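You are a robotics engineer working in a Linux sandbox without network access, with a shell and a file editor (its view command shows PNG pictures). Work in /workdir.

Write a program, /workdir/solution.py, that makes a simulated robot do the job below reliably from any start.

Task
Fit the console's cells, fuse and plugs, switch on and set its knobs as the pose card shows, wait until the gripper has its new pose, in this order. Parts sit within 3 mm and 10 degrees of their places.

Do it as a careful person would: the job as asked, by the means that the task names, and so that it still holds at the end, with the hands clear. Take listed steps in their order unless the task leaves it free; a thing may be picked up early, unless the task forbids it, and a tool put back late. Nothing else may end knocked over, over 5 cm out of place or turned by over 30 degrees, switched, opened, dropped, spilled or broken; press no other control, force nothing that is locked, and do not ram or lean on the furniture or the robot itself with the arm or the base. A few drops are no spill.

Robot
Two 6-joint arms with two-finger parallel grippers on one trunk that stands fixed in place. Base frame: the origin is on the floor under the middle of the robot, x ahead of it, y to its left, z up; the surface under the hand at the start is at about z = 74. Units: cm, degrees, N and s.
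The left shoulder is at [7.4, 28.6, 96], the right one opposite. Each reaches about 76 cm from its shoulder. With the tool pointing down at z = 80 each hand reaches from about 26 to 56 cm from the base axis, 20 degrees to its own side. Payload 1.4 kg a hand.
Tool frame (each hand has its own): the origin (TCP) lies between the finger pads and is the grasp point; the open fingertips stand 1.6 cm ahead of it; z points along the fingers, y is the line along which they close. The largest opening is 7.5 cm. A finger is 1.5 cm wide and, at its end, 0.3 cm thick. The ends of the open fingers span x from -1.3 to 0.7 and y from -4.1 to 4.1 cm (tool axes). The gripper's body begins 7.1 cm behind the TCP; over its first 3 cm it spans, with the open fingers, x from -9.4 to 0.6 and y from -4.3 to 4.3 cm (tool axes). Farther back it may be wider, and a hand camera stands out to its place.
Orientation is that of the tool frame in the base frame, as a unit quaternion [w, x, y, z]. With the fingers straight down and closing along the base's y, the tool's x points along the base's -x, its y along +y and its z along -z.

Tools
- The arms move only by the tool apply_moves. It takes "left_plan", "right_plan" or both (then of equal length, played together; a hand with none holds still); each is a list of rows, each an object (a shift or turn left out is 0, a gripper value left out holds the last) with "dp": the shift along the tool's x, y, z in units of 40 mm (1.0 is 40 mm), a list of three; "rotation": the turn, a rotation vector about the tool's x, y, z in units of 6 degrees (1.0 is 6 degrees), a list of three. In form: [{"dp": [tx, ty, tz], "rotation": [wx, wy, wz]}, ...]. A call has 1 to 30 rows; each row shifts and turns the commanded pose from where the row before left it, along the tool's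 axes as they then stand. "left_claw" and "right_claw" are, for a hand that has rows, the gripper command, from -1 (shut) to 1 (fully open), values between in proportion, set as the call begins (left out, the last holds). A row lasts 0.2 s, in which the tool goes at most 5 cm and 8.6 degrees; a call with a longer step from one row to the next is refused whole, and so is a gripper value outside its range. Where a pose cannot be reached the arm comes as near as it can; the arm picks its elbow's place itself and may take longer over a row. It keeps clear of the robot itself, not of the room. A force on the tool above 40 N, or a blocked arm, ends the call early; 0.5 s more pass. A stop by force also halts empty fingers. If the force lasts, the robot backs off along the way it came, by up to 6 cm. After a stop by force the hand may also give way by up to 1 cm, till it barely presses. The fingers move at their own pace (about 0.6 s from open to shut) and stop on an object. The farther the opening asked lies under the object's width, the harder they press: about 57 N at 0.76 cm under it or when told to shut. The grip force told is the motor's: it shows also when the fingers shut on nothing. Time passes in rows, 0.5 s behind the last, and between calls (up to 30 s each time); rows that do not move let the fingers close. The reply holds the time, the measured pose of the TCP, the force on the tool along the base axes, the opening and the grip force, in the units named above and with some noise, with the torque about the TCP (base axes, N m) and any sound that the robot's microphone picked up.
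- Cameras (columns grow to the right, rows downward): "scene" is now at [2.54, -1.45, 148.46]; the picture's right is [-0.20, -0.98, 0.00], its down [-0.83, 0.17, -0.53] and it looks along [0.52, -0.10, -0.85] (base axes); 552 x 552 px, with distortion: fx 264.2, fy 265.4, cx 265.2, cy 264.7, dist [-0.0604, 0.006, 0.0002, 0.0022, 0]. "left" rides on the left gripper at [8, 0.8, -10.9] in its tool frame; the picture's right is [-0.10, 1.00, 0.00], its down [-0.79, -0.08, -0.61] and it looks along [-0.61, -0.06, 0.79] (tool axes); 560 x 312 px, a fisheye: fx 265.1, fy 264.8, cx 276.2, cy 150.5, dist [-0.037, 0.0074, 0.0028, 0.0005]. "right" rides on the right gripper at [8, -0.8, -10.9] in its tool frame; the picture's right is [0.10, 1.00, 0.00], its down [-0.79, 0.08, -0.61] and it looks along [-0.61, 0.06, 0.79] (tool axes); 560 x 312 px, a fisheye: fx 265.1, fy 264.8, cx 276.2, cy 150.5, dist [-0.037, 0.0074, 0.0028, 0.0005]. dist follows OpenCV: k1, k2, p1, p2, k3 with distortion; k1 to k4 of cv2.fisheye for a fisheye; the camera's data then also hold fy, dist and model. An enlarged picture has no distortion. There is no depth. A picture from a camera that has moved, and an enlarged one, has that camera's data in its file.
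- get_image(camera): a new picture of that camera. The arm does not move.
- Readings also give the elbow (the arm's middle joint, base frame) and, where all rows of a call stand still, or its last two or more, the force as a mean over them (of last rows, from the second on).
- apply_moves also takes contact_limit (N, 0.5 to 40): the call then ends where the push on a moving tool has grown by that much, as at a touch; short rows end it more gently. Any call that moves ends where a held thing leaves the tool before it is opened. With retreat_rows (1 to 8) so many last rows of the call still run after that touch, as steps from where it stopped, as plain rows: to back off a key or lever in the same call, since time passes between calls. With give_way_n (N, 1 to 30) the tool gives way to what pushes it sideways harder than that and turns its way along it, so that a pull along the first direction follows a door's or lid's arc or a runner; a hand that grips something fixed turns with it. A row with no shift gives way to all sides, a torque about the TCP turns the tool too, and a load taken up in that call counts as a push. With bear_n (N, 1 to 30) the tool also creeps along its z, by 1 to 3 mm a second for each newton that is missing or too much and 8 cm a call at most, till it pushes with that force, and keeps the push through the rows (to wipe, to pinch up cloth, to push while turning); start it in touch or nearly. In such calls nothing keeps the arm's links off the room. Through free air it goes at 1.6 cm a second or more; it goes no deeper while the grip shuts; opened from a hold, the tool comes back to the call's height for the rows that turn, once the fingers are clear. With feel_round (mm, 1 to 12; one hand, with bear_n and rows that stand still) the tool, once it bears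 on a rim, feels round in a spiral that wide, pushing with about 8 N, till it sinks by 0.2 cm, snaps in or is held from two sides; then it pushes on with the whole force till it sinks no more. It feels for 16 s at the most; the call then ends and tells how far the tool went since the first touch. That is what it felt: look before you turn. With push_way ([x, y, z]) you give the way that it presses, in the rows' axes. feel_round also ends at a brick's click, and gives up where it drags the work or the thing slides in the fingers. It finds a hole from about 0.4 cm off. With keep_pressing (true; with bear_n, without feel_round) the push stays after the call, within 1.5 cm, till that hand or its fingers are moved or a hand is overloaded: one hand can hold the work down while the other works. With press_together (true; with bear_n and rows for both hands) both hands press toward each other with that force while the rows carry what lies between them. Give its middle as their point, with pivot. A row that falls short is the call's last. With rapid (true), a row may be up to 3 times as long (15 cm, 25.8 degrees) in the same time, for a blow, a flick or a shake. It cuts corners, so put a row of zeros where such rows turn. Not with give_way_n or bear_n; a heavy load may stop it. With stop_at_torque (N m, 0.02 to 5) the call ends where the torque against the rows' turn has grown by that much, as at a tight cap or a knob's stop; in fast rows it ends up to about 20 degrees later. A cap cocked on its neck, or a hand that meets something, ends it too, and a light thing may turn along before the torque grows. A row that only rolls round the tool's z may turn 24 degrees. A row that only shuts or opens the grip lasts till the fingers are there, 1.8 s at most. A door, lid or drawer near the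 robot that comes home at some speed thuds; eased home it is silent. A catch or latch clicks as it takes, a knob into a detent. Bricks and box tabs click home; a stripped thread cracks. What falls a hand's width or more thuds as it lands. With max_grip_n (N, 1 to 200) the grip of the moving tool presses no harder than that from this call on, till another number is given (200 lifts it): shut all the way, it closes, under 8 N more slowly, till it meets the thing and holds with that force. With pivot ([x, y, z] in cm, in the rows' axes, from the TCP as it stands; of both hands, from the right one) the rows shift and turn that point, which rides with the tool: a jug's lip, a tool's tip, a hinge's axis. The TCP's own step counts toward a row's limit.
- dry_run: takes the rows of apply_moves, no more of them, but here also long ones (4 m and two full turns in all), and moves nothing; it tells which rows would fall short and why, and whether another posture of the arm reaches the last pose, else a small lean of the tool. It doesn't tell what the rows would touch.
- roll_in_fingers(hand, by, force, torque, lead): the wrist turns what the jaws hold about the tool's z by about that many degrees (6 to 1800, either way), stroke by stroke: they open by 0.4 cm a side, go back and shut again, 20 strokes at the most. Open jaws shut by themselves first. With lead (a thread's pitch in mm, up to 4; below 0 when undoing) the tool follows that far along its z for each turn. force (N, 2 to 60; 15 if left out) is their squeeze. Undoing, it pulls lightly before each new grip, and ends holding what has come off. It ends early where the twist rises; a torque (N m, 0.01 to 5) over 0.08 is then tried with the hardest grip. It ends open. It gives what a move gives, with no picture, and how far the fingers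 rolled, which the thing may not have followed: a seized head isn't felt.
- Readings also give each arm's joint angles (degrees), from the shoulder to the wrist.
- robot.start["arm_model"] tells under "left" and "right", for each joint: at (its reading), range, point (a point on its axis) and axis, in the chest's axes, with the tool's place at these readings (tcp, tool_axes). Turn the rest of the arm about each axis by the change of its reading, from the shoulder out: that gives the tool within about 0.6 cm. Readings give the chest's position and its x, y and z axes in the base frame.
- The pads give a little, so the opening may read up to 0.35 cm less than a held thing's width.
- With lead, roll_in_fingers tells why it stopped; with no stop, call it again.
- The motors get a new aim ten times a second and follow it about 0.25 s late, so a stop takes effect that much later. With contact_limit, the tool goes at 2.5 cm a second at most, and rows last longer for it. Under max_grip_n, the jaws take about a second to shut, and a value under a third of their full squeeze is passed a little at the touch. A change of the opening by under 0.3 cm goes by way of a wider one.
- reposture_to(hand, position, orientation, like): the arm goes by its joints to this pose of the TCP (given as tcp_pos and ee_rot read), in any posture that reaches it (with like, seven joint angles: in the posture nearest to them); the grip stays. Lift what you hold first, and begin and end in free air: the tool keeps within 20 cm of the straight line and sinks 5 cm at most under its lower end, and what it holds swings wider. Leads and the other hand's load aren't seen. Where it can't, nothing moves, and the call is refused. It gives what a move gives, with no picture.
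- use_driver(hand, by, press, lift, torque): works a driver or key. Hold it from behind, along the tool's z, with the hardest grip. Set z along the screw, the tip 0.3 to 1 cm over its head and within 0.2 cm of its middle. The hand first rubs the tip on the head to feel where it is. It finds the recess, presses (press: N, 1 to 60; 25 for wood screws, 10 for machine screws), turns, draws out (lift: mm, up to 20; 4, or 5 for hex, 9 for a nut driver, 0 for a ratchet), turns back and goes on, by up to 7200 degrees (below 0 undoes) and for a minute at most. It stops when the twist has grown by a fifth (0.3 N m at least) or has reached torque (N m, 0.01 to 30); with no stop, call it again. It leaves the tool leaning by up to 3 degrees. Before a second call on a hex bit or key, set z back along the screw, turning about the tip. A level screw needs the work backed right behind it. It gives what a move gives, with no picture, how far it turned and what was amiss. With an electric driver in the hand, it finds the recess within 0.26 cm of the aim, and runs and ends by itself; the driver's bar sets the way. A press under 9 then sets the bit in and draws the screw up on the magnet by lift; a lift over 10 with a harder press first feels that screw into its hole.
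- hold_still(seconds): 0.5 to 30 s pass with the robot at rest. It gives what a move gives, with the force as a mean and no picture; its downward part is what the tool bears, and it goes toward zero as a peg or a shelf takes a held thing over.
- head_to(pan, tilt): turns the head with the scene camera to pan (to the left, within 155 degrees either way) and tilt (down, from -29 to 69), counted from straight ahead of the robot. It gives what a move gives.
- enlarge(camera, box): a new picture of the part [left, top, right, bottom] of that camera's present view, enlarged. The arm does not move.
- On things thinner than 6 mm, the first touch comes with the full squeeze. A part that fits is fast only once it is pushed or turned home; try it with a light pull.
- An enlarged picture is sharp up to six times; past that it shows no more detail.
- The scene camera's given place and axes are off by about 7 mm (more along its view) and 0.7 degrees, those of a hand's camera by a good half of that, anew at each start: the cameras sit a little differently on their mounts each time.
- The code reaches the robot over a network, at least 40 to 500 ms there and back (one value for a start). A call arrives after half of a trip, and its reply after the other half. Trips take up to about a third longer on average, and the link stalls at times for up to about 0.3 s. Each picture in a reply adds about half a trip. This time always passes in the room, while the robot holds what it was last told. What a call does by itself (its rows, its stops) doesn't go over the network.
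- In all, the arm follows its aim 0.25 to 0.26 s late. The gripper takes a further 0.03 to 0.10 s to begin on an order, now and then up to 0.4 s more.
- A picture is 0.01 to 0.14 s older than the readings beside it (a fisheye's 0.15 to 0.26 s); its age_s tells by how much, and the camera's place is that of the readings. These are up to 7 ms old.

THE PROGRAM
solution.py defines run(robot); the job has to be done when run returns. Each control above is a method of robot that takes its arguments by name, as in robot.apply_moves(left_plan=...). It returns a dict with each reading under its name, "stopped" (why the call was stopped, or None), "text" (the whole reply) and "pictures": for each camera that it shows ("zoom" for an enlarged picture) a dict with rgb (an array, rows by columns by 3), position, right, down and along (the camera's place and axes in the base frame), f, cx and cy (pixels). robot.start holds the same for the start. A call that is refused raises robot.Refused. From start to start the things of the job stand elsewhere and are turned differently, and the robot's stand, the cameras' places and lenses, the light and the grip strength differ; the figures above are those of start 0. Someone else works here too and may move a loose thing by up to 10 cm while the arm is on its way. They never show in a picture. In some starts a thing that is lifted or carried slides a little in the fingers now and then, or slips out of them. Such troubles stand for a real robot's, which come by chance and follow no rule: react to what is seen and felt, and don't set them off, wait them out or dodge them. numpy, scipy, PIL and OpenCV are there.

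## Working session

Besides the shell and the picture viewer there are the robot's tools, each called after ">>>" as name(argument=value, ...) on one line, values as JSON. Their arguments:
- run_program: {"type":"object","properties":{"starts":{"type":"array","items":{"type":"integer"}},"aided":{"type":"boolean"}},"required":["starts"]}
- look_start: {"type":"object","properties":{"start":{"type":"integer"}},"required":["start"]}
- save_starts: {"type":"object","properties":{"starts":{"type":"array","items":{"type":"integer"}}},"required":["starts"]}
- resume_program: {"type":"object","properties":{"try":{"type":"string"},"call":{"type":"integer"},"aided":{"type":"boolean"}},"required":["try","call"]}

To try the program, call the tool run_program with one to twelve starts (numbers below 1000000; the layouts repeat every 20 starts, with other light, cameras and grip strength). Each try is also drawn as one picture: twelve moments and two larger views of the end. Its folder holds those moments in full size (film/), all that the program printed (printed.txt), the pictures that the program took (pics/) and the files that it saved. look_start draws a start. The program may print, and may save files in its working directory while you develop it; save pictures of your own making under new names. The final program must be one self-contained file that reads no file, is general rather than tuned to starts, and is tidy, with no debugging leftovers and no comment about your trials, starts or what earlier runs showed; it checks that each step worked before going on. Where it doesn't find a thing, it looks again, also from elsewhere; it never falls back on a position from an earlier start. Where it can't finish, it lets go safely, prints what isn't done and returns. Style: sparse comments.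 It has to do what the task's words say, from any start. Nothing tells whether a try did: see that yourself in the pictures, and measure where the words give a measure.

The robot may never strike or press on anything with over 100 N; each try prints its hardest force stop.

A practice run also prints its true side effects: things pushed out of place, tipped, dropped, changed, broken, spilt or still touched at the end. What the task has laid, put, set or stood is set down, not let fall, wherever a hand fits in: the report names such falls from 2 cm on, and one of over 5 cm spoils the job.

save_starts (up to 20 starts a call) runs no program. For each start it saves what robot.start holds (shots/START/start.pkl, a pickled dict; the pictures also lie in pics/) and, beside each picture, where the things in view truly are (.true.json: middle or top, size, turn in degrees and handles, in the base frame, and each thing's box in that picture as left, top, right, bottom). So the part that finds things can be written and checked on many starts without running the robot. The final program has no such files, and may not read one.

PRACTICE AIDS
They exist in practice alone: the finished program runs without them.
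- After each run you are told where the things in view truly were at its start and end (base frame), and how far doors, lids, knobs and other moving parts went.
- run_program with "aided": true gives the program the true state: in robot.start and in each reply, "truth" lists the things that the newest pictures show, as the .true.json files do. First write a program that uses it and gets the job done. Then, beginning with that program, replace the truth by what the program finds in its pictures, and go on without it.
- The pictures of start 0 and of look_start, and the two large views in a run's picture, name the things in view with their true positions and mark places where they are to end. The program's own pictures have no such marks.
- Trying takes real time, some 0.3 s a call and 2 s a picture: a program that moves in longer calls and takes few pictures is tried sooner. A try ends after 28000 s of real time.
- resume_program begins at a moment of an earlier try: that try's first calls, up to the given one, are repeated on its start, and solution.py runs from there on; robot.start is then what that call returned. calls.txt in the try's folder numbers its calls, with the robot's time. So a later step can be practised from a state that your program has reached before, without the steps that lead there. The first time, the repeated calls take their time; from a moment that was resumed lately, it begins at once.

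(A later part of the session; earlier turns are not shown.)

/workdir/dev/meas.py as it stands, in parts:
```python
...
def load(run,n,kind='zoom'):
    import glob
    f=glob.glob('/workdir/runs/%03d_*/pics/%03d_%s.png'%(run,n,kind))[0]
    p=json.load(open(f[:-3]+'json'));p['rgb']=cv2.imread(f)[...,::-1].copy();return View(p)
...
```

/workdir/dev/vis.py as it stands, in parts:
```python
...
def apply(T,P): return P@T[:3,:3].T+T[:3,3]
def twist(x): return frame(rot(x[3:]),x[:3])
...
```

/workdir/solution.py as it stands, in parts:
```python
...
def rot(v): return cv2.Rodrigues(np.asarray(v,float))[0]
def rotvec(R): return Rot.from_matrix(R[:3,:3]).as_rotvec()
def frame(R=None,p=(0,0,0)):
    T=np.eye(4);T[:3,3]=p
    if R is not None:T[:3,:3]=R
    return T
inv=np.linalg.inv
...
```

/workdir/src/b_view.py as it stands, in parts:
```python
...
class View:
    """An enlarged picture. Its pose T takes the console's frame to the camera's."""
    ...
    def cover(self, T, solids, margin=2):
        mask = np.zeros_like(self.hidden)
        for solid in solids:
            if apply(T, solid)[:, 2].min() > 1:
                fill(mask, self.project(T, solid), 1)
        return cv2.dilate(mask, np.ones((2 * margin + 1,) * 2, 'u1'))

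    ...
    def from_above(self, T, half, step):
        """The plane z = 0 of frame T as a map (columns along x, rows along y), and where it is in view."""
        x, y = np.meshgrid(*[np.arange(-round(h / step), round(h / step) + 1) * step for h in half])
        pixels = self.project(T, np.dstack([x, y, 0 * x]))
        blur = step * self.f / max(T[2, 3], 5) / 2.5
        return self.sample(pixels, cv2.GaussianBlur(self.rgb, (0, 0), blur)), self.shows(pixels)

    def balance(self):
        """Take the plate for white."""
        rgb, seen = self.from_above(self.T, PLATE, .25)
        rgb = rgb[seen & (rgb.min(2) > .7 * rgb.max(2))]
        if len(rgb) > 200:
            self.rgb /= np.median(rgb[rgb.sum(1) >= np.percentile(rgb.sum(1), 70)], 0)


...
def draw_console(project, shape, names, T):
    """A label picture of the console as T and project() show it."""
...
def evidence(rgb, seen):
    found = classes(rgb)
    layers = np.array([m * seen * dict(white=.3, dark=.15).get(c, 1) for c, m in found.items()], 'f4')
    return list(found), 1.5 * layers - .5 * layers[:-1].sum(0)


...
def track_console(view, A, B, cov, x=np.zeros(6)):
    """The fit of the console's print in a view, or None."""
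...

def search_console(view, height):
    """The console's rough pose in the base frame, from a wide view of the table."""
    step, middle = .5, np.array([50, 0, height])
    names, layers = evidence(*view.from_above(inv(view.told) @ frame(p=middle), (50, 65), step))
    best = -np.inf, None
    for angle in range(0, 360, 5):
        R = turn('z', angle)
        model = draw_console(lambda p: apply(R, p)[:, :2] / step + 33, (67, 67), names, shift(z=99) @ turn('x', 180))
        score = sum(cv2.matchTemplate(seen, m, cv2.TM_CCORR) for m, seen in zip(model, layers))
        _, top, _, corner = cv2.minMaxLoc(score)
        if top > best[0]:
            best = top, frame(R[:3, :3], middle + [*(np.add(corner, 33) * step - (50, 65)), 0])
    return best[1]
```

View /workdir/pics/m.png

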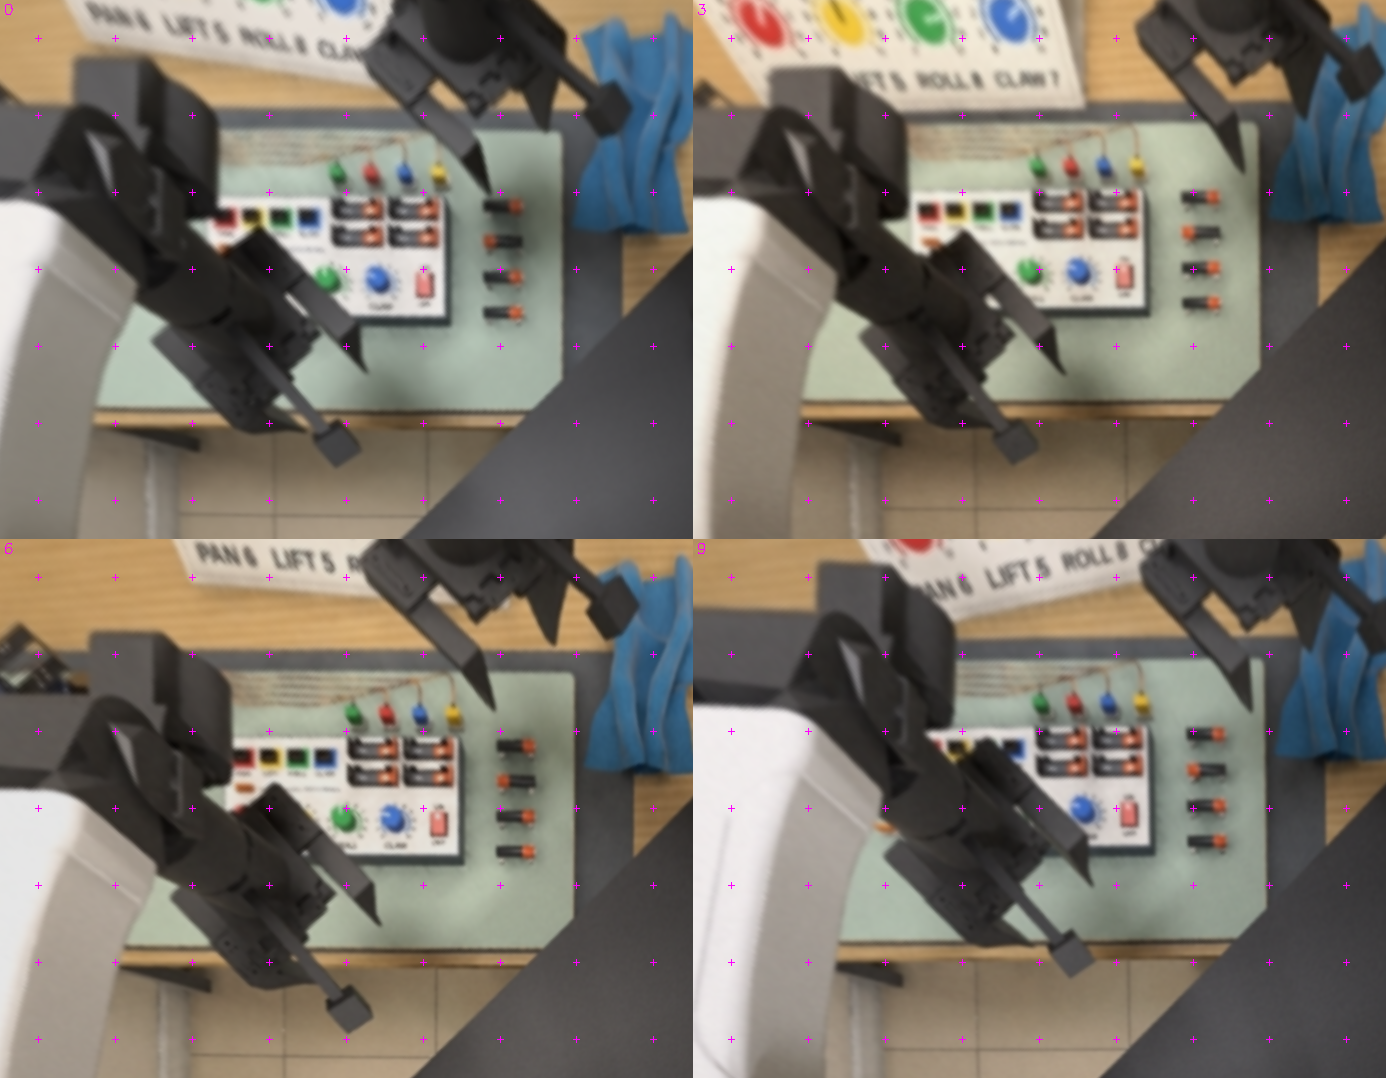

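```bash
cd /workdir; python3 - <<'E'
s=open('src/b_view.py').read()
a=s.index("def search_console")
s=s[:a]+'''def search_console(view, height):
    """Likely poses of the console in the base frame, best first, from a wide view of the table."""
    step, middle, half = .5, np.array([45, 0, height]), (45, 65)
    names, layers = evidence(*view.from_above(inv(view.told) @ frame(p=middle), half, step))
    found = []
    for angle in range(0, 360, 5):
        R = turn('z', angle)
        model = draw_console(lambda p: apply(R, p)[:, :2] / step + 33, (67, 67), names, shift(z=99) @ turn('x', 180))
        score = sum(cv2.matchTemplate(seen, m, cv2.TM_CCORR) for m, seen in zip(model, layers))
        for _ in range(2):
            _, top, _, corner = cv2.minMaxLoc(score)
            found.append((top, frame(R[:3, :3], middle + [*(np.add(corner, 33) * step - half), 0])))
            cv2.circle(score, corner, 24, -1e6, -1)
    poses = []
    for _, T in sorted(found, key=lambda f: -f[0]):
        if all(norm(T[:3, 3] - other[:3, 3]) > 10 for other in poses):
            poses.append(T)
    return poses[:4]


'''
open('src/b_view.py','w').write(s)
E
cat > src/d_hand.py <<'E'
# ---------------------------------------------------------------- arms

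class Chain:
    """The kinematics of one arm, in the base frame."""

    def __init__(self, model, chest):
        self.joints = np.flatnonzero(norm(model['axis'], axis=1) > .5)
        axes = np.array(model['axis'])[self.joints]
        self.axes = axes / norm(axes, axis=1, keepdims=True)
        self.points = np.array(model['point'])[self.joints] + chest
        self.zero = np.radians(model['at'])[self.joints]
        self.low, self.high = np.radians(model['range'])[self.joints].T + np.radians([[3], [-3]])
        self.low[2] = np.radians(20)
        self.tool = frame(Rotation.from_matrix(np.transpose(model['tool_axes'])).as_matrix(), model['tcp'] + chest)

    def forward(self, q):
        """The tool's pose and Jacobian."""
        T, axes, points = np.eye(4), [], []
        for axis, point, R in zip(self.axes, self.points, rot(self.axes * (q - self.zero)[:, None])):
            axes.append(T[:3, :3] @ axis)
            points.append(apply(T, point))
            T = T @ frame(R, point - R @ point)
        T = T @ self.tool
        return T, np.c_[np.cross(axes, T[:3, 3] - points), axes].T

    def solve(self, T, q, stiff=20):
        """The joint angles nearest to pose T, and by how much they miss it (a radian counts as stiff cm)."""
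        weight = np.repeat([1, stiff], 3)
        results = []
        for q in [q] + [np.radians([20, 50, 60, 60, 90, wrist]) for wrist in (-90, 90)]:
            for _ in range(30):
                at, J = self.forward(q)
                miss, J = gap(at, T) * weight, J * weight[:, None]
                if norm(miss) < 1e-3:
                    return q, 0
                pull = J.T @ miss
                J = J * ~((q <= self.low) & (pull < 0) | (q >= self.high) & (pull > 0))
                step = np.linalg.solve(J.T @ J + .05 * np.eye(6), J.T @ miss)
                q = np.clip(q + step * min(1, .4 / (np.abs(step).max() + 1e-9)), self.low, self.high)
            results.append((q, norm(miss)))
        return min(results, key=lambda r: round(r[1], 1))


def grip_pose(tip, azimuth, lean=0):
    """The tool's pose with its fingertips at tip, its camera looking toward azimuth, and leaning that way."""
    return shift(*tip) @ turn('z', azimuth) @ turn('y', 180 - lean) @ shift(z=-TIP)


class Hand:
    """One arm. A Kalman filter learns from its camera how far the true pose lies from the reading."""

    VIEW = [156, 0, 396, 240]
    FRICTION = np.radians([.3, .95, .65, .45, .35, .45])

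    def __init__(self, robot, side):
        self.robot, self.side = robot, side
        self.chain = Chain(robot.start['arm_model'][side], np.array(robot.start['chest position']))
        self.console = np.eye(4)
        self.q, self.play = self.chain.zero, np.zeros(6)
        self.state, self.cov = np.zeros(33), np.eye(33)
        self.read(robot.start)
        self.command = self.home = self.reading
        camera = robot.start['pictures'][side]
        self.mount = inv(View(camera).told) @ self.reading
        self.load = []

    def read(self, reply):
        w, *xyz = reply[self.side + '_ee_rot']
        self.reading = frame(Rotation.from_quat([*xyz, w]).as_matrix(), reply[self.side + '_tcp_pos'])
        self.width = reply[self.side + '_grip_width']
        self.reply = reply
        q = np.radians(reply[self.side + '_joint angles'])[self.chain.joints]
        self.play = np.clip(self.play + (q - self.q) / np.radians(.2), -1, 1)
        kept = self.memory(q)
        self.state, self.cov = kept * self.state, np.outer(kept, kept) * self.cov + np.diag(1 - kept ** 2)
        self.q = q

    def memory(self, q):
        """The last six states are local: they fade as the arm moves."""
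        return np.r_[np.ones(27), np.full(6, np.exp(-norm(q - self.q) / .5))]

    def causes(self, q, play):
        """The tool's error per unit of each state: joint offsets, sag, gear play, stand, tool, local rest."""
        T, J = self.chain.forward(q)
        back = T[:3, :3].T
        per_degree = np.r_[back @ J[:3], back @ J[3:]] * np.radians(1)
        return np.c_[per_degree * 2, per_degree * J[2] / 40, per_degree * play * .12, np.r_[back, 0 * back] * .7,
                     spread(.3, .5) ** .5, spread(.15, .3) ** .5]

    @property
    def pose(self):
        return inv(self.console) @ self.reading @ inv(twist(self.causes(self.q, self.play) @ self.state))

    def joints_for(self, pose, stiff=20):
        q = self.q
        for _ in range(2):
            error = self.causes(q, np.zeros(6)) @ (self.memory(q) * self.state)
            q, miss = self.chain.solve(self.console @ pose @ twist(error), q, stiff)
        return q, miss

    def fingers(self, shape=FINGER):
        return [(shape + (0, self.width / 2, 0)) * (1, s, 1) for s in (1, -1)]

    def picture(self, box=VIEW):
        view = View(self.robot.enlarge(camera=self.side, box=box)['pictures']['zoom'])
        view.hidden = view.cover(self.mount, self.fingers() + [PALM], 4)
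        return view

    def look(self):
        """A picture, used to correct the pose where it shows enough of the console."""
        view = self.picture()
        gripper = view.hidden
        view.hidden = gripper | view.cover(self.mount, self.load, 8)
        causes = self.causes(self.q, self.play)
        error, cov = causes @ self.state, causes @ self.cov @ causes.T + spread(.02, .03)
        fit = track_console(view, self.mount, inv(self.reading) @ self.console, cov, error)
        view.hidden, view.fit = gripper, fit
        if fit:
            gain = self.cov @ causes.T @ inv(cov)
            self.state = self.state + gain @ (fit.x - error)
            self.cov = self.cov - gain @ cov @ gain.T + gain @ fit.cov @ gain.T
        view.T = fit.T if fit else self.mount @ inv(self.pose)
        view.balance()
        return view

    def send(self, poses, opening=None, **options):
        """Plays commanded poses (base frame, as read); tells why it was stopped, or None."""
        if opening is not None:
            options[self.side + '_claw'] = float(np.clip(opening / 3.75 - 1, -1, 1))
        for first in range(0, len(poses), 30):
            rows, last = [], self.command
            for pose in poses[first:first + 30]:
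                step, last = inv(last) @ pose, pose
                rows.append({'dp': (step[:3, 3] / 4).tolist(), 'rotation': (np.degrees(rotvec(step)) / 6).tolist()})
            self.read(self.robot.apply_moves(**{self.side + '_plan': rows}, **options))
            self.command = self.reading if self.reply['stopped'] else last
            if self.reply['stopped']:
                return self.reply['stopped']

    def joint_path(self, goals):
        q, path = self.chain.solve(self.command, self.q)[0], []
        for goal in goals:
            distance = norm(self.chain.forward(goal)[0][:3, 3] - self.chain.forward(q)[0][:3, 3])
            count = 1 + int(max(distance / 2.5, np.degrees(np.abs(goal - q).max()) / 4))
            path += [self.chain.forward(q + (goal - q) * k / count)[0] for k in range(1, count + 1)]
            q = goal
        return path

    def go(self, *poses, **options):
        return self.send(self.joint_path([self.joints_for(p, 3)[0] for p in poses]), **options)


E
cat > dev/tail.py <<'E'


# ======== debug tail
import pickle
np.set_printoptions(precision=2,suppress=True,linewidth=170)
LOG=[]
class Spy:
    def __init__(s,robot): s._r=robot;s.start=robot.start;s.Refused=robot.Refused;s.n=0;s.t=0;s.pics=[]
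    def __getattr__(s,name):
        f=getattr(s._r,name)
        def call(**kw):
            r=f(**kw);s.n+=1;s.t=r.get('time',s.t)
            if name=='enlarge': s.pics.append(r['pictures']['zoom'])
            else:
                odd=[l for l in r['text'].split('\n') if not l.startswith(('time','left','right','chest','head'))]
                if odd or r['stopped']: print('   >> call',s.n,name,r['stopped'] or '',odd)
            return r
        return call
def dump(name='log.pkl'): pickle.dump(LOG,open(name,'wb'))
E
cat > dev/x1.py <<'E'
def run(robot):
    robot=Spy(robot)
    L,R=Hand(robot,'left'),Hand(robot,'right')
    for h,p in((L,(27,31,98)),(R,(31,-42,98))):
        h.send(h.joint_path([h.chain.solve(frame(np.diag([-1.,1,-1]),p),h.q)[0]]))
    robot.head_to(pan=0,tilt=55)
    v=View(robot.enlarge(camera='scene',box=[110,110,440,440])['pictures']['zoom']);LOG.append(('wide',robot.pics[-1]))
    for T in search_console(v,78):
        print('cand',T[:3,3],heading(T[:,0]))
    TK=frame(np.c_[np.array([-1,-1,0])/2**.5,np.array([1,-1,0])/2**.5,[0,0,1]],[49.1,-6.0,78.3])
    L.console=R.console=TK
    for h,az,p in((L,90,(-10,-17,1.)),(R,90,(8,-17,1.))):
        h.go(grip_pose((p[0],p[1],8),az))
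        w=h.look();print(h.side,w.fit and (w.fit.hits,w.fit.share),gap(h.pose,grip_pose((p[0],p[1],8),az)))
        h.go(grip_pose(p,az))
        for op in(7.5,3.5,0):
            h.send([h.command]*4,op);w=h.look();LOG.append(('finger',h.side,h.width,robot.pics[-1],h.mount))
            print(h.side,h.width,w.fit and (w.fit.hits,w.fit.share),gap(h.pose,grip_pose(p,az)))
        h.go(grip_pose((p[0],p[1],12),az),opening=3)
        if h is L:h.send(h.joint_path([h.chain.solve(frame(np.diag([-1.,1,-1]),(27,31,98)),h.q)[0]]))
    rng=np.random.default_rng(0);h=R
    for p,lean in(((-11,4.6,4.5),36),((5,4,4),0)):
        h.go(grip_pose((p[0],p[1],7),180,lean));h.look();h.go(grip_pose(p,180,lean));h.look()
        for amp,half,cyc in((1.6,2,3),(2.5,1,6),(0,1,1)):
            E=[];DQ=[]
            for k in range(6):
                G=grip_pose(np.array(p)+rng.uniform(-.4,.4,3),180,lean)
                q=h.joints_for(G)[0]
                seq=[q+h.FRICTION*amp*(1-j/(2*cyc))*(-1)**j for j in range(2*cyc) for _ in range(half)]+[q]
                h.send([h.chain.forward(a)[0] for a in seq])
                before=h.pose;w=h.look()
                E.append(gap(G,h.pose));DQ.append(np.degrees(h.chain.solve(h.reading,h.q)[0]-q))
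                print('  ',E[-1][:3],np.degrees(E[-1][3:]),'dq',DQ[-1],'innov',gap(before,h.pose)[:3],w.fit and w.fit.hits)
            print(p,amp,half,cyc,'std',np.std(E,0)[:3],'mean',np.mean(E,0)[:3],'dq std',np.std(DQ,0))
    dump()
E
cat > dev/build.sh <<'E'
#!/bin/sh
cd /workdir; cat src/[a-y]_*.py > solution.py
if [ -n "$1" ]; then cat dev/tail.py dev/$1.py >> solution.py; fi
python3 -m py_compile solution.py
E
chmod +x dev/build.sh; dev/build.sh x1; python3 - <<'E'
import sys;sys.path.insert(0,'/workdir/dev')
from dbg import *
class Rb: start=pickle.load(open('/workdir/shots/0/start.pkl','rb'))
h=Hand(Rb,'right');h.console=TK;print(h.mount,inv(h.mount)[:3,3]);print(h.pose)
t=time.time();q,m=h.joints_for(grip_pose((-11,4.6,4.5),180,36));print(np.degrees(q),m,time.time()-t)
t=time.time();q,m=h.joints_for(grip_pose((-11,4.6,4.5),180,10),3);print(np.degrees(q),m,time.time()-t)
for p in((8,-17,1),(8,-17,8)):q,m=h.joints_for(grip_pose(p,90));print(np.degrees(q),m)
h=Hand(Rb,'left');h.console=TK
for p in((-10,-17,1),(-10,-17,8)):q,m=h.joints_for(grip_pose(p,90));print(np.degrees(q),m)
E
```

```text
[[ 0.1   1.   -0.    0.01]
 [-0.79  0.08 -0.61 -0.39]
 [-0.61  0.06  0.79 13.54]
 [ 0.    0.    0.    1.  ]] [  7.97  -0.8  -10.92]
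[[ 0.71 -0.71  0.01 25.21]
 [-0.71 -0.71 -0.02 -0.15]
 [ 0.02  0.   -1.   19.51]
 [ 0.    0.    0.    1.  ]]
[ 25.55  61.06  48.52  36.01  78.72 -15.94] 0 0.003841400146484375
[ 28.13  83.55  20.    71.68  87.17 -16.71] 2.560179961529834 0.06893491744995117
[43.69 35.97 97.37 46.67 90.   88.69] 0
[43.69 29.98 89.77 60.25 90.   88.69] 0
[ 25.89  49.37  73.53  57.1   90.   -19.11] 0
[ 25.89  45.35  64.41  70.24  90.   -19.11] 0
```

>>> run_program(starts=[3])

```text
start 3: the program crashed; ended at 74 s after 42 calls; force stops 0; side effects: none; picture: runs/010_start3/film.png
truly, at the start (base frame, cm): console cell middle [39.3, -26.6, 76.0], turned -135.0 degrees; console cell middle [36.1, -23.4, 76.0], turned 45.0 degrees; console cell middle [32.9, -20.2, 76.0], turned -135.0 degrees; console cell middle [29.8, -17.0, 76.0], turned -135.0 degrees; console fuse middle [60.1, 10.6, 75.9], turned -135.0 degrees; red servo plug middle [53.1, -17.3, 76.4], turned -135.0 degrees; yellow servo plug middle [47.2, -23.3, 76.4], turned -135.0 degrees; green servo plug middle [56.1, -14.4, 76.4], turned -135.0 degrees; blue servo plug middle [50.1, -20.3, 76.4], turned -135.0 degrees; trainer arm middle [77.9, 5.5, 77.9], turned 45.0 degrees; console switch middle [38.0, -12.1, 78.7], turned to -12.0 degrees (shut -12.0, open 12.0); claw dial middle [41.9, -8.4, 79.4], turned to 54.0 degrees (shut 0.0, open 270.0); roll dial middle [46.2, -4.2, 79.4], turned to 135.0 degrees (shut 0.0, open 270.0); lift dial middle [50.4, 0.1, 79.4], turned to 0.0 degrees (shut 0.0, open 270.0); blue wiping cloth middle [34.4, -46.8, 75.4], its own corners [[35.5, -63.6, 74.1], [49.1, -50.3, 74.1], [32.1, -31.7, 74.1], [20.5, -42.4, 74.1]], 45% lying open; servo console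 middle [49.1, -6.0, 77.3], turned -135.0 degrees
truly, at the end (base frame, cm): console cell middle [39.3, -26.6, 76.0], turned -135.0 degrees; console cell middle [36.1, -23.4, 76.0], turned 45.0 degrees; console cell middle [32.9, -20.2, 76.0], turned -135.0 degrees; console cell middle [29.8, -17.0, 76.0], turned -135.0 degrees; console fuse middle [60.1, 10.6, 75.9], turned -135.0 degrees; red servo plug middle [53.1, -17.3, 76.4], turned -135.0 degrees; yellow servo plug middle [47.2, -23.3, 76.4], turned -135.0 degrees; green servo plug middle [56.1, -14.4, 76.4], turned -135.0 degrees; blue servo plug middle [50.1, -20.3, 76.4], turned -135.0 degrees; trainer arm middle [77.9, 5.5, 77.9], turned 45.0 degrees; pan dial middle [54.7, 4.3, 79.4], turned to 54.0 degrees (shut 0.0, open 270.0); trainer project board middle [56.9, 1.8, 74.9], turned -135.0 degrees; lift dial middle [50.4, 0.1, 79.4], turned to 0.0 degrees (shut 0.0, open 270.0); roll servo lead middle [64.0, -10.3, 75.5]; servo console middle [49.1, -6.0, 77.3], turned -135.0 degrees; roll dial middle [46.2, -4.2, 79.4], turned to 135.0 degrees (shut 0.0, open 270.0)
truly, parts that move: console switch turns from -12 (shut) to 12 (open) degrees: -12 at the start, -12 to -12 on the way, -12 at the end; claw dial turns from 0 (shut) to 270 (open) degrees: 54 at the start, 54 to 54 on the way, 54 at the end; roll dial turns from 0 (shut) to 270 (open) degrees: 135 at the start, 135 to 135 on the way, 135 at the end; lift dial turns from 0 (shut) to 270 (open) degrees: 0 at the start, 0 to 0 on the way, 0 at the end; pan dial turns from 0 (shut) to 270 (open) degrees: 54 at the start, 54 to 54 on the way, 54 at the end
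cand [51.  -6.5 78. ] -135.0
cand [61. 15. 78.] 50.00000000000001
cand [73.5 -8.  78. ] 45.00000000000001
cand [41.   0.5 78. ] -130.0
left (193, 0.8616071428571429) [ 0.75  0.36 -0.1   0.03  0.05  0.04]
left 7.5 (70, 0.9210526315789473) [ 0.22 -0.31 -0.6  -0.01  0.01  0.  ]
left 3.5 (29, 0.7631578947368421) [ 0.21 -0.24 -0.5  -0.01  0.   -0.  ]
left 0.0 (36, 0.8571428571428571) [ 0.21 -0.16 -0.43 -0.01  0.   -0.  ]
right (85, 1.0) [-1.39 -1.33 -0.11  0.02  0.07  0.08]
right 7.5 (59, 0.8805970149253731) [ 0.39 -0.28 -0.52  0.   -0.01  0.01]
right 3.5 None [ 0.39 -0.28 -0.46  0.01 -0.01  0.01]
right 0.0 (42, 0.7636363636363637) [ 0.37 -0.25 -0.39  0.01 -0.01  0.01]
   [ 0.07  0.08 -0.61] [-0.1  -0.52 -0.04] dq [-0.07  0.67  0.   -0.13  0.08 -0.01] innov [-0.06  0.06  0.07] 122
   [-0.08  0.11  0.3 ] [ 0.26  0.36 -0.13] dq [-0.08 -0.14 -0.22 -0.04  0.11  0.  ] innov [ 0.07  0.02 -0.01] 109
   [-0.05  0.11 -0.19] [ 0.09 -0.13 -0.21] dq [ 0.1   0.33 -0.08 -0.15  0.34  0.1 ] innov [-0.02  0.17  0.09] 117
   [ 0.09 -0.09 -0.59] [-0.15 -0.69  0.13] dq [ 0.07  0.67 -0.12  0.25  0.   -0.1 ] innov [-0.04  0.06  0.04] 124
   [ 0.21  0.09 -0.46] [-0.05 -0.59  0.07] dq [-0.2   0.39 -0.02  0.17 -0.02 -0.18] innov [-0.01 -0.11 -0.05] 124
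   [-0.01 -0.05 -0.27] [ 0.18 -0.06 -0.03] dq [-0.03  0.1   0.34 -0.52  0.24  0.03] innov [-0.02 -0.16 -0.05] 114
(-11, 4.6, 4.5) 1.6 2 3 std [0.1  0.08 0.31] mean [ 0.04  0.04 -0.3 ] dq std [0.1  0.29 0.18 0.25 0.13 0.09]
Traceback (most recent call last):
  File "solution.py", line 571, in run
    h.send([h.chain.forward(a)[0] for a in seq])
    ~~~~~~^^^^^^^^^^^^^^^^^^^^^^^^^^^^^^^^^^^^^^
  File "solution.py", line 505, in send
    self.read(self.robot.apply_moves(**{self.side + '_plan': rows}, **options))
              ~~~~~~~~~~~~~~~~~~~~~~^^^^^^^^^^^^^^^^^^^^^^^^^^^^^^^^^^^^^^^^^^
  File "solution.py", line 534, in call
    r=f(**kw);s.n+=1;s.t=r.get('time',s.t)
Refused: row 2 steps farther than a row can; nothing moved
```

```bash
cd /workdir; python3 - <<'E'
s=open('dev/x1.py').read()
a=s.index("    rng=")
s=s[:a]+'''    dump()
    rng=np.random.default_rng(0);h=R
    for p,lean in(((-11,4.6,4.),36),((5,4,4),0)):
        h.go(grip_pose((p[0],p[1],7),180,lean));h.look();h.go(grip_pose(p,180,lean));h.look()
        for up,n,side,ease in((2.5,5,1,0),(2.5,12,1,0),(1.5,4,1,0),(2.5,6,2,0),(2.5,10,1,1)):
            E=[];DQ=[];print(p,up,n,side,ease)
            for k in range(6):
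                G=grip_pose(np.array(p)+rng.uniform(-.4,.4,3),180,lean)
                q=h.joints_for(G)[0];qu=h.joints_for(shift(z=up)@G)[0]
                sd=np.array([1,0,0,0,1,1])*h.FRICTION
                if side==1: seq=[(q+qu)/2+2*sd,qu+4*sd,qu+4*sd,qu+2*sd,qu]
                else: seq=[(q+qu)/2+2*sd,qu+4*sd,qu+4*sd];qu=qu+4*sd
                f=np.arange(1,n+1)/n
                if ease: f=1-(1-f)**2
                seq+=[qu+(q-qu)*j for j in f]
                h.send([h.chain.forward(a)[0] for a in seq])
                before=h.pose;w=h.look()
                E.append(gap(G,h.pose));DQ.append(np.degrees(h.chain.solve(h.reading,h.q)[0]-q))
                print('  ',E[-1][:3],np.degrees(E[-1][3:]),'dq',DQ[-1],'innov',gap(before,h.pose)[:3],w.fit and w.fit.hits)
            print('std',np.std(E,0)[:3],'mean',np.mean(E,0)[:3],'dq std',np.std(DQ,0))
'''
open('dev/x1.py','w').write(s)
E
dev/build.sh x1
```

```text
(no output)
```

>>> run_program(starts=[4])

```text
start 4: the program ran to its end; ended at 240 s after 153 calls; force stops 0; side effects: none; picture: runs/011_start4/film.png
truly, at the start (base frame, cm): console cell middle [39.3, -26.6, 76.0], turned -135.0 degrees; console cell middle [36.1, -23.4, 76.0], turned 45.0 degrees; console cell middle [32.9, -20.2, 76.0], turned -135.0 degrees; console cell middle [29.8, -17.0, 76.0], turned -135.0 degrees; console fuse middle [60.1, 10.6, 75.9], turned -135.0 degrees; red servo plug middle [53.1, -17.3, 76.4], turned -135.0 degrees; yellow servo plug middle [47.2, -23.3, 76.4], turned -135.0 degrees; green servo plug middle [56.1, -14.4, 76.4], turned -135.0 degrees; blue servo plug middle [50.1, -20.3, 76.4], turned -135.0 degrees; trainer arm middle [77.9, 5.5, 77.9], turned 45.0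 degrees; console switch middle [38.0, -12.1, 78.7], turned to -12.0 degrees (shut -12.0, open 12.0); claw dial middle [41.9, -8.4, 79.4], turned to 54.0 degrees (shut 0.0, open 270.0); roll dial middle [46.2, -4.2, 79.4], turned to 135.0 degrees (shut 0.0, open 270.0); lift dial middle [50.4, 0.1, 79.4], turned to 0.0 degrees (shut 0.0, open 270.0); blue wiping cloth middle [34.4, -46.8, 75.4], its own corners [[35.5, -63.6, 74.1], [49.1, -50.3, 74.1], [32.1, -31.7, 74.1], [20.5, -42.4, 74.1]], 45% lying open; servo console middle [49.1, -6.0, 77.3], turned -135.0 degrees
truly, at the end (base frame, cm): console cell middle [39.3, -26.6, 76.0], turned -135.0 degrees; console cell middle [36.1, -23.4, 76.0], turned 45.0 degrees; console cell middle [32.9, -20.2, 76.0], turned -135.0 degrees; console cell middle [29.8, -17.0, 76.0], turned -135.0 degrees; console fuse middle [60.1, 10.6, 75.9], turned -135.0 degrees; red servo plug middle [53.1, -17.3, 76.4], turned -135.0 degrees; yellow servo plug middle [47.2, -23.3, 76.4], turned -135.0 degrees; green servo plug middle [56.1, -14.4, 76.4], turned -135.0 degrees; blue servo plug middle [50.1, -20.3, 76.4], turned -135.0 degrees; trainer arm middle [77.9, 5.5, 77.9], turned 45.0 degrees; claw dial middle [41.9, -8.4, 79.4], turned to 54.0 degrees (shut 0.0, open 270.0); servo console middle [49.1, -6.0, 77.3], turned -135.0 degrees; roll dial middle [46.2, -4.2, 79.4], turned to 135.0 degrees (shut 0.0, open 270.0); console switch middle [38.0, -12.1, 78.7], turned to -12.0 degrees (shut -12.0, open 12.0); lift dial middle [50.4, 0.1, 79.4], turned to 0.0 degrees (shut 0.0, open 270.0); lift servo lead middle [60.8, -17.7, 75.4]
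truly, parts that move: console switch turns from -12 (shut) to 12 (open) degrees: -12 at the start, -12 to -12 on the way, -12 at the end; claw dial turns from 0 (shut) to 270 (open) degrees: 54 at the start, 54 to 54 on the way, 54 at the end; roll dial turns from 0 (shut) to 270 (open) degrees: 135 at the start, 135 to 135 on the way, 135 at the end; lift dial turns from 0 (shut) to 270 (open) degrees: 0 at the start, 0 to 0 on the way, 0 at the end; pan dial turns from 0 (shut) to 270 (open) degrees: 54 at the start, 54 to 54 on the way, 54 at the end
0.05] dq [-0.14  0.51 -0.61  0.6   0.31 -0.21] innov [0.   0.03 0.  ] 149
std [0.16 0.06 0.52] mean [0.01 0.2  0.28] dq std [0.05 0.46 0.45 0.28 0.09 0.15]
(5, 4, 4) 1.5 4 1 0
   [ 0.18  0.19 -0.49] [ 0.28 -0.88 -0.03] dq [-0.09  0.92 -0.48  0.32  0.67 -0.  ] innov [ 0.   -0.01 -0.02] 135
   [-0.12  0.18  0.89] [ 0.58  0.47 -0.11] dq [-0.08 -0.68 -0.51  0.53  0.31 -0.09] innov [-0.03 -0.02  0.16] 210
   [ 0.2   0.12 -0.38] [ 0.15 -0.79  0.  ] dq [-0.09  0.55 -0.2   0.28  0.43 -0.03] innov [ 0.01 -0.02 -0.08] 156
   [-0.1   0.21  0.79] [ 0.66  0.25 -0.22] dq [-0.01 -0.17 -1.38  1.21  0.58  0.19] innov [ 0.01 -0.    0.06] 199
   [ 0.23  0.15 -0.56] [-0.01 -1.17 -0.35] dq [-0.15  0.99 -0.5   0.57  0.41  0.22] innov [-0.03  0.02 -0.06] 150
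   [-0.04  0.17  0.57] [ 0.53  0.   -0.03] dq [-0.06  0.08 -1.24  1.01  0.53 -0.03] innov [ 0.04 -0.07  0.09] 185
std [0.15 0.03 0.62] mean [0.06 0.17 0.14] dq std [0.04 0.6  0.43 0.34 0.12 0.12]
(5, 4, 4) 2.5 6 2 0
   [-0.22  0.31  0.87] [ 0.87  0.39 -0.35] dq [-0.01 -0.31 -1.4   1.07  0.68  0.37] innov [-0.01  0.05  0.01] 190
   [ 0.08  0.14 -0.4 ] [ 0.36 -0.89 -0.29] dq [ 0.    1.   -0.9   0.65  0.59  0.31] innov [-0.01  0.02 -0.04] 163
   [-0.21  0.28  0.87] [ 0.86  0.47 -0.43] dq [-0.1  -0.3  -1.22  0.87  0.61  0.03] innov [-0.03 -0.06  0.1 ] 198
   [ 0.21  0.17 -0.45] [ 0.21 -1.19 -0.15] dq [-0.05  1.05 -0.89  0.87  0.66  0.27] innov [-0.    0.03 -0.08] 149
   [ 0.1   0.1  -0.13] [ 0.17 -0.71 -0.35] dq [-0.04  0.67 -0.82  0.73  0.4   0.36] innov [0.01 0.   0.02] 149
   [-0.11  0.27  0.8 ] [ 0.68  0.24 -0.21] dq [-0.06 -0.17 -1.42  1.16  0.54  0.12] innov [0.03 0.01 0.04] 201
std [0.16 0.08 0.6 ] mean [-0.02  0.21  0.26] dq std [0.03 0.6  0.25 0.18 0.09 0.13]
(5, 4, 4) 2.5 10 1 1
   [-0.01  0.24  0.32] [ 0.17 -0.21 -0.23] dq [-0.25  0.33 -1.3   1.1   0.22 -0.01] innov [-0.04 -0.04 -0.  ] 191
   [ 0.22  0.2  -0.33] [ 0.2  -0.81 -0.3 ] dq [-0.13  0.58 -0.25  0.37  0.47  0.09] innov [ 0.    0.03 -0.03] 165
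   [ 0.06  0.14 -0.09] [ 0.17 -0.76 -0.15] dq [-0.07  0.96 -1.4   1.17  0.42  0.11] innov [-0.01 -0.01  0.03] 165
   [0.03 0.2  0.23] [ 0.35 -0.62 -0.18] dq [-0.05  0.53 -1.43  1.34  0.55  0.09] innov [-0.01  0.01  0.01] 165
   [0.06 0.2  0.3 ] [ 0.31 -0.28 -0.29] dq [-0.16  0.06 -0.75  0.79  0.4   0.13] innov [-0.01 -0.03  0.  ] 189
   [0.15 0.21 0.2 ] [ 0.53 -0.54 -0.27] dq [-0.06  0.1  -0.56  0.73  0.7   0.21] innov [0.01 0.02 0.  ] 179
std [0.08 0.03 0.24] mean [0.08 0.2  0.1 ] dq std [0.07 0.31 0.46 0.32 0.15 0.07]
```

```bash
cd /workdir; cat runs/011_start4/printed.txt
```

```text
cand [50. -7. 78.] -135.0
cand [39. -1. 78.] -130.0
cand [60.5 14.5 78. ] 50.00000000000001
cand [66.5 25.  78. ] 50.00000000000001
left (184, 0.934010152284264) [ 0.69  1.19 -0.68  0.03  0.02 -0.11]
left 7.5 (72, 0.9113924050632911) [ 0.01 -0.25 -0.73 -0.01 -0.   -0.01]
left 3.5 (33, 0.8048780487804879) [-0.01 -0.19 -0.59 -0.01  0.   -0.01]
left 0.0 (36, 0.8571428571428571) [-0.02 -0.17 -0.58 -0.01  0.   -0.01]
right (86, 1.0) [-1.15 -2.75  0.39  0.01  0.11  0.04]
right 7.5 (62, 0.9117647058823529) [ 0.43 -0.49 -0.42  0.   -0.01  0.  ]
right 3.5 None [ 0.42 -0.38 -0.37  0.   -0.   -0.  ]
right 0.0 (43, 0.7678571428571429) [ 0.41 -0.38 -0.37  0.   -0.    0.  ]
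(-11, 4.6, 4.0) 2.5 5 1 0
   [-0.25 -0.19  0.46] [ 0.23 -0.06 -0.1 ] dq [ 0.31 -0.05 -0.76  0.89  0.54  0.39] innov [-0.18 -0.03  0.16] 123
   [-0.19 -0.2   1.06] [ 0.03  0.69 -0.08] dq [ 0.26 -0.71 -0.63  0.69  0.06  0.46] innov [0.09 0.06 0.08] 111
   [-0.07 -0.19 -0.06] [-0.18 -0.2  -0.19] dq [ 0.18 -0.02 -0.13  0.32  0.1   0.44] innov [-0.07  0.03 -0.11] 119
   [-0.16 -0.25  0.19] [ 0.04  0.01 -0.23] dq [ 0.37 -0.05 -0.2   0.16  0.48  0.48] innov [-0.05  0.01  0.08] 125
   [-0.06 -0.17  0.13] [ 0.25 -0.38 -0.26] dq [ 0.3   0.2  -0.84  0.87  0.57  0.25] innov [ 0.03 -0.06 -0.05] 132
   [-0.2  -0.13  1.16] [ 0.34  0.49 -0.38] dq [ 0.28 -0.84 -0.36  0.52  0.43  0.41] innov [-0.    0.01  0.21] 113
std [0.07 0.04 0.46] mean [-0.15 -0.19  0.49] dq std [0.06 0.39 0.27 0.27 0.21 0.08]
(-11, 4.6, 4.0) 2.5 12 1 0
   [-0.18 -0.07  0.61] [ 0.14  0.34 -0.25] dq [ 0.22 -0.49 -0.57  0.67  0.4   0.47] innov [-0.02  0.02 -0.08] 118
   [-0.17 -0.06  0.91] [ 0.38  0.48 -0.09] dq [ 0.18 -0.73 -0.54  0.64  0.34  0.19] innov [ 0.02 -0.01 -0.05] 114
   [-0.02 -0.13  0.21] [ 0.14 -0.28 -0.19] dq [ 0.26 -0.09 -0.55  0.89  0.49  0.22] innov [-0.04  0.02 -0.02] 123
   [-0.02 -0.09  0.13] [-0.09 -0.37 -0.3 ] dq [ 0.14  0.17 -0.86  1.01  0.29  0.37] innov [ 0.   -0.01 -0.02] 120
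   [-0.09 -0.04  0.43] [ 0.13  0.26 -0.25] dq [ 0.16 -0.43  0.16 -0.02  0.32  0.27] innov [-0.05  0.02  0.12] 119
   [-0.09 -0.01  0.55] [ 0.24  0.1  -0.16] dq [ 0.11 -0.32 -0.84  0.99  0.28  0.13] innov [ 0.02 -0.01 -0.1 ] 123
std [0.06 0.04 0.26] mean [-0.09 -0.07  0.47] dq std [0.05 0.29 0.34 0.35 0.07 0.11]
(-11, 4.6, 4.0) 1.5 4 1 0
   [-0.26  0.04  1.29] [0.25 0.67 0.03] dq [ 0.03 -0.67 -1.35  1.29  0.01  0.02] innov [ 0.01 -0.02  0.03] 110
   [-0.25 -0.    1.15] [ 0.42  0.75 -0.09] dq [ 0.13 -0.83 -0.56  0.55  0.26  0.12] innov [ 0.   -0.03  0.07] 114
   [-0.14  0.07  0.54] [ 0.12  0.06 -0.21] dq [ 0.05 -0.13 -1.11  1.16  0.27  0.22] innov [-0.01  0.03 -0.06] 119
   [-0.01 -0.08 -0.29] [-0.16 -0.44  0.02] dq [ 0.08  0.46 -0.55  0.51  0.09  0.06] innov [-0.02 -0.02 -0.06] 129
   [-0.21 -0.03  1.11] [ 0.27  0.34 -0.07] dq [ 0.17 -0.48 -1.27  1.31  0.25  0.15] innov [0.01 0.02 0.06] 112
   [-0.14  0.1   0.91] [ 0.28  0.2  -0.26] dq [ 0.02 -0.42 -1.15  1.32  0.33  0.11] innov [-0.   -0.02  0.01] 117
std [0.09 0.06 0.53] mean [-0.17  0.02  0.79] dq std [0.05 0.42 0.32 0.35 0.11 0.06]
(-11, 4.6, 4.0) 2.5 6 2 0
   [-0.2   0.12  0.5 ] [ 0.13 -0.05 -0.12] dq [-0.01  0.3  -1.32  1.15  0.21  0.04] innov [-0.09  0.01  0.22] 117
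   [-0.07 -0.01  0.25] [ 0.13 -0.2  -0.02] dq [ 0.13 -0.02 -1.04  1.23  0.21 -0.04] innov [ 0.01  0.04 -0.18] 121
   [-0.25  0.07  1.18] [ 0.37  0.53 -0.36] dq [ 0.1  -0.63 -1.27  1.19  0.55  0.34] innov [ 0.01 -0.05  0.01] 116
   [-0.06  0.    0.38] [ 0.41 -0.13 -0.01] dq [ 0.17 -0.19 -0.62  0.79  0.54 -0.04] innov [-0.05  0.02  0.  ] 121
   [-0.16  0.04  1.03] [ 0.3   0.24 -0.17] dq [ 0.1  -0.35 -1.49  1.51  0.25  0.05] innov [0.04 0.01 0.04] 114
   [-0.08 -0.09  0.58] [ 0.31 -0.12 -0.04] dq [ 0.2  -0.18 -1.07  1.29  0.46  0.06] innov [-0.01 -0.04 -0.02] 114
std [0.07 0.07 0.34] mean [-0.14  0.02  0.65] dq std [0.06 0.29 0.27 0.21 0.15 0.13]
(-11, 4.6, 4.0) 2.5 10 1 1
   [-0.15  0.11  0.69] [ 0.17 -0.06 -0.06] dq [ 0.06  0.03 -1.74  1.72  0.22 -0.01] innov [ 0.01  0.04 -0.03] 119
   [0.01 0.03 0.18] [ 0.04 -0.58 -0.09] dq [ 0.05  0.34 -1.32  1.53  0.33 -0.02] innov [-0.04  0.    0.01] 119
   [ 0.09 -0.06 -0.38] [ 0.01 -1.06 -0.13] dq [ 0.17  0.77 -1.13  1.25  0.48  0.08] innov [ 0.03  0.02 -0.07] 131
   [-0.01  0.07  0.42] [ 0.12 -0.06  0.03] dq [-0.04 -0.14 -0.66  0.88  0.05 -0.1 ] innov [-0.02  0.    0.04] 119
   [-0.2   0.06  1.16] [ 0.27  0.39 -0.08] dq [ 0.05 -0.47 -1.52  1.53  0.17  0.04] innov [ 0.02 -0.    0.04] 114
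   [-0.02  0.05  0.09] [-0.04 -0.26 -0.03] dq [-0.04  0.14 -0.68  0.83 -0.01 -0.05] innov [-0.05  0.02 -0.03] 126
std [0.1  0.05 0.49] mean [-0.05  0.04  0.36] dq std [0.07 0.39 0.4  0.34 0.16 0.06]
(5, 4, 4) 2.5 5 1 0
   [ 0.09  0.03 -0.29] [ 0.14 -0.81  0.39] dq [ 0.11  0.78 -0.8   0.78  0.38 -0.25] innov [ 0.    0.02 -0.08] 158
   [ 0.08  0.01 -0.16] [ 0.22 -0.86  0.23] dq [ 0.16  0.79 -0.96  0.9   0.57 -0.09] innov [ 0.01 -0.01 -0.01] 175
   [-0.07  0.1   0.84] [0.59 0.05 0.09] dq [ 0.08 -0.38 -1.03  1.13  0.48 -0.07] innov [-0.01 -0.    0.08] 208
   [ 0.12  0.09 -0.15] [ 0.19 -0.88 -0.04] dq [-0.    0.9  -1.21  1.13  0.52  0.03] innov [ 0.02 -0.02 -0.01] 154
   [-0.06  0.19  0.43] [ 0.4  -0.18  0.04] dq [ 0.    0.21 -1.21  1.06  0.49 -0.01] innov [-0.01  0.02  0.07] 189
   [-0.11  0.12  0.55] [ 0.39 -0.08 -0.01] dq [-0.    0.16 -1.51  1.26  0.3  -0.05] innov [ 0.02 -0.01  0.02] 191
std [0.09 0.06 0.42] mean [0.01 0.09 0.2 ] dq std [0.06 0.45 0.23 0.16 0.09 0.09]
(5, 4, 4) 2.5 12 1 0
   [-0.13  0.19  0.65] [0.6  0.17 0.09] dq [ 0.01 -0.07 -1.39  1.17  0.5  -0.1 ] innov [-0.   -0.   -0.02] 197
   [-0.14  0.25  0.76] [ 0.6   0.27 -0.1 ] dq [-0.05 -0.26 -1.22  1.02  0.54  0.07] innov [-0.01  0.    0.02] 194
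   [ 0.28  0.09 -0.52] [ 0.17 -1.13 -0.09] dq [-0.05  0.67 -0.04  0.33  0.54  0.09] innov [-0.02  0.   -0.06] 162
   [-0.13  0.26  0.9 ] [0.57 0.55 0.07] dq [-0.1  -0.54 -0.93  0.85  0.38 -0.16] innov [-0.01  0.    0.07] 191
   [0.08 0.2  0.03] [ 0.23 -0.61 -0.33] dq [-0.14  0.58 -1.07  0.96  0.47  0.2 ] innov [-0.02 -0.01 -0.01] 183
   [ 0.13  0.2  -0.11] [ 0.13 -0.6   0.05] dq [-0.14  0.51 -0.61  0.6   0.31 -0.21] innov [0.   0.03 0.  ] 149
std [0.16 0.06 0.52] mean [0.01 0.2  0.28] dq std [0.05 0.46 0.45 0.28 0.09 0.15]
(5, 4, 4) 1.5 4 1 0
   [ 0.18  0.19 -0.49] [ 0.28 -0.88 -0.03] dq [-0.09  0.92 -0.48  0.32  0.67 -0.  ] innov [ 0.   -0.01 -0.02] 135
   [-0.12  0.18  0.89] [ 0.58  0.47 -0.11] dq [-0.08 -0.68 -0.51  0.53  0.31 -0.09] innov [-0.03 -0.02  0.16] 210
   [ 0.2   0.12 -0.38] [ 0.15 -0.79  0.  ] dq [-0.09  0.55 -0.2   0.28  0.43 -0.03] innov [ 0.01 -0.02 -0.08] 156
   [-0.1   0.21  0.79] [ 0.66  0.25 -0.22] dq [-0.01 -0.17 -1.38  1.21  0.58  0.19] innov [ 0.01 -0.    0.06] 199
   [ 0.23  0.15 -0.56] [-0.01 -1.17 -0.35] dq [-0.15  0.99 -0.5   0.57  0.41  0.22] innov [-0.03  0.02 -0.06] 150
   [-0.04  0.17  0.57] [ 0.53  0.   -0.03] dq [-0.06  0.08 -1.24  1.01  0.53 -0.03] innov [ 0.04 -0.07  0.09] 185
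std [0.15 0.03 0.62] mean [0.06 0.17 0.14] dq std [0.04 0.6  0.43 0.34 0.12 0.12]
(5, 4, 4) 2.5 6 2 0
   [-0.22  0.31  0.87] [ 0.87  0.39 -0.35] dq [-0.01 -0.31 -1.4   1.07  0.68  0.37] innov [-0.01  0.05  0.01] 190
   [ 0.08  0.14 -0.4 ] [ 0.36 -0.89 -0.29] dq [ 0.    1.   -0.9   0.65  0.59  0.31] innov [-0.01  0.02 -0.04] 163
   [-0.21  0.28  0.87] [ 0.86  0.47 -0.43] dq [-0.1  -0.3  -1.22  0.87  0.61  0.03] innov [-0.03 -0.06  0.1 ] 198
   [ 0.21  0.17 -0.45] [ 0.21 -1.19 -0.15] dq [-0.05  1.05 -0.89  0.87  0.66  0.27] innov [-0.    0.03 -0.08] 149
   [ 0.1   0.1  -0.13] [ 0.17 -0.71 -0.35] dq [-0.04  0.67 -0.82  0.73  0.4   0.36] innov [0.01 0.   0.02] 149
   [-0.11  0.27  0.8 ] [ 0.68  0.24 -0.21] dq [-0.06 -0.17 -1.42  1.16  0.54  0.12] innov [0.03 0.01 0.04] 201
std [0.16 0.08 0.6 ] mean [-0.02  0.21  0.26] dq std [0.03 0.6  0.25 0.18 0.09 0.13]
(5, 4, 4) 2.5 10 1 1
   [-0.01  0.24  0.32] [ 0.17 -0.21 -0.23] dq [-0.25  0.33 -1.3   1.1   0.22 -0.01] innov [-0.04 -0.04 -0.  ] 191
   [ 0.22  0.2  -0.33] [ 0.2  -0.81 -0.3 ] dq [-0.13  0.58 -0.25  0.37  0.47  0.09] innov [ 0.    0.03 -0.03] 165
   [ 0.06  0.14 -0.09] [ 0.17 -0.76 -0.15] dq [-0.07  0.96 -1.4   1.17  0.42  0.11] innov [-0.01 -0.01  0.03] 165
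   [0.03 0.2  0.23] [ 0.35 -0.62 -0.18] dq [-0.05  0.53 -1.43  1.34  0.55  0.09] innov [-0.01  0.01  0.01] 165
   [0.06 0.2  0.3 ] [ 0.31 -0.28 -0.29] dq [-0.16  0.06 -0.75  0.79  0.4   0.13] innov [-0.01 -0.03  0.  ] 189
   [0.15 0.21 0.2 ] [ 0.53 -0.54 -0.27] dq [-0.06  0.1  -0.56  0.73  0.7   0.21] innov [0.01 0.02 0.  ] 179
std [0.08 0.03 0.24] mean [0.08 0.2  0.1 ] dq std [0.07 0.31 0.46 0.32 0.15 0.07]
```

```bash
cd /workdir
python3 - <<'E'
s=open('dev/x1.py').read()
a=s.index("    rng=")
s=s[:a]+'''    rng=np.random.default_rng(0);h=R
    for p,lean in(((-11,4.6,4.5),36),((5,4,4.5),0)):
        h.go(grip_pose((p[0],p[1],7),180,lean));h.look();h.go(grip_pose(p,180,lean));h.look()
        for amp,n,ease in((3,5,0),(3,10,0),(4,5,0),(4,8,1),(3,2,0)):
            E=[];DQ=[];E2=[];print(p,amp,n,ease)
            for k in range(6):
                G=grip_pose(np.array(p)+rng.uniform(-.4,.4,3),180,lean)
                q=h.joints_for(G)[0]
                d=np.array([1,1,1,-1,1,1])*h.FRICTION*amp
                d[3]=-(d[1]+d[2])*.6
                seq=[q-d/2,q-d,q-d]
                f=np.arange(1,n+1)/n
                if ease: f=1-(1-f)**2
                seq+=[q-d+d*j for j in f]
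                h.send([h.chain.forward(a)[0] for a in seq])
                before=h.pose;w=h.look();P=h.pose
                E.append(gap(G,P));DQ.append(np.degrees(h.chain.solve(h.reading,h.q)[0]-q))
                Jm=h.chain.forward(q)[1];s=np.zeros(6);s[2:4]=np.linalg.lstsq(Jm[:3,2:4],[0,0,-1.],rcond=None)[0]
                h.send([h.chain.forward(q+s*j/3)[0] for j in(1,2,3)]);E2.append(gap(P,h.pose))
                print('  ',E[-1][:3],np.degrees(E[-1][3:]),'dq',DQ[-1],'innov',gap(before,P)[:3],'then',E2[-1][:3])
            print('std',np.std(E,0)[:3],'mean',np.mean(E,0)[:3],'dq std',np.std(DQ,0),'mean',np.mean(DQ,0),'then',np.mean(E2,0)[:3],np.std(E2,0)[:3],np.degrees(s))
'''
open('dev/x1.py','w').write(s)
E
dev/build.sh x1
```

```text
(no output)
```

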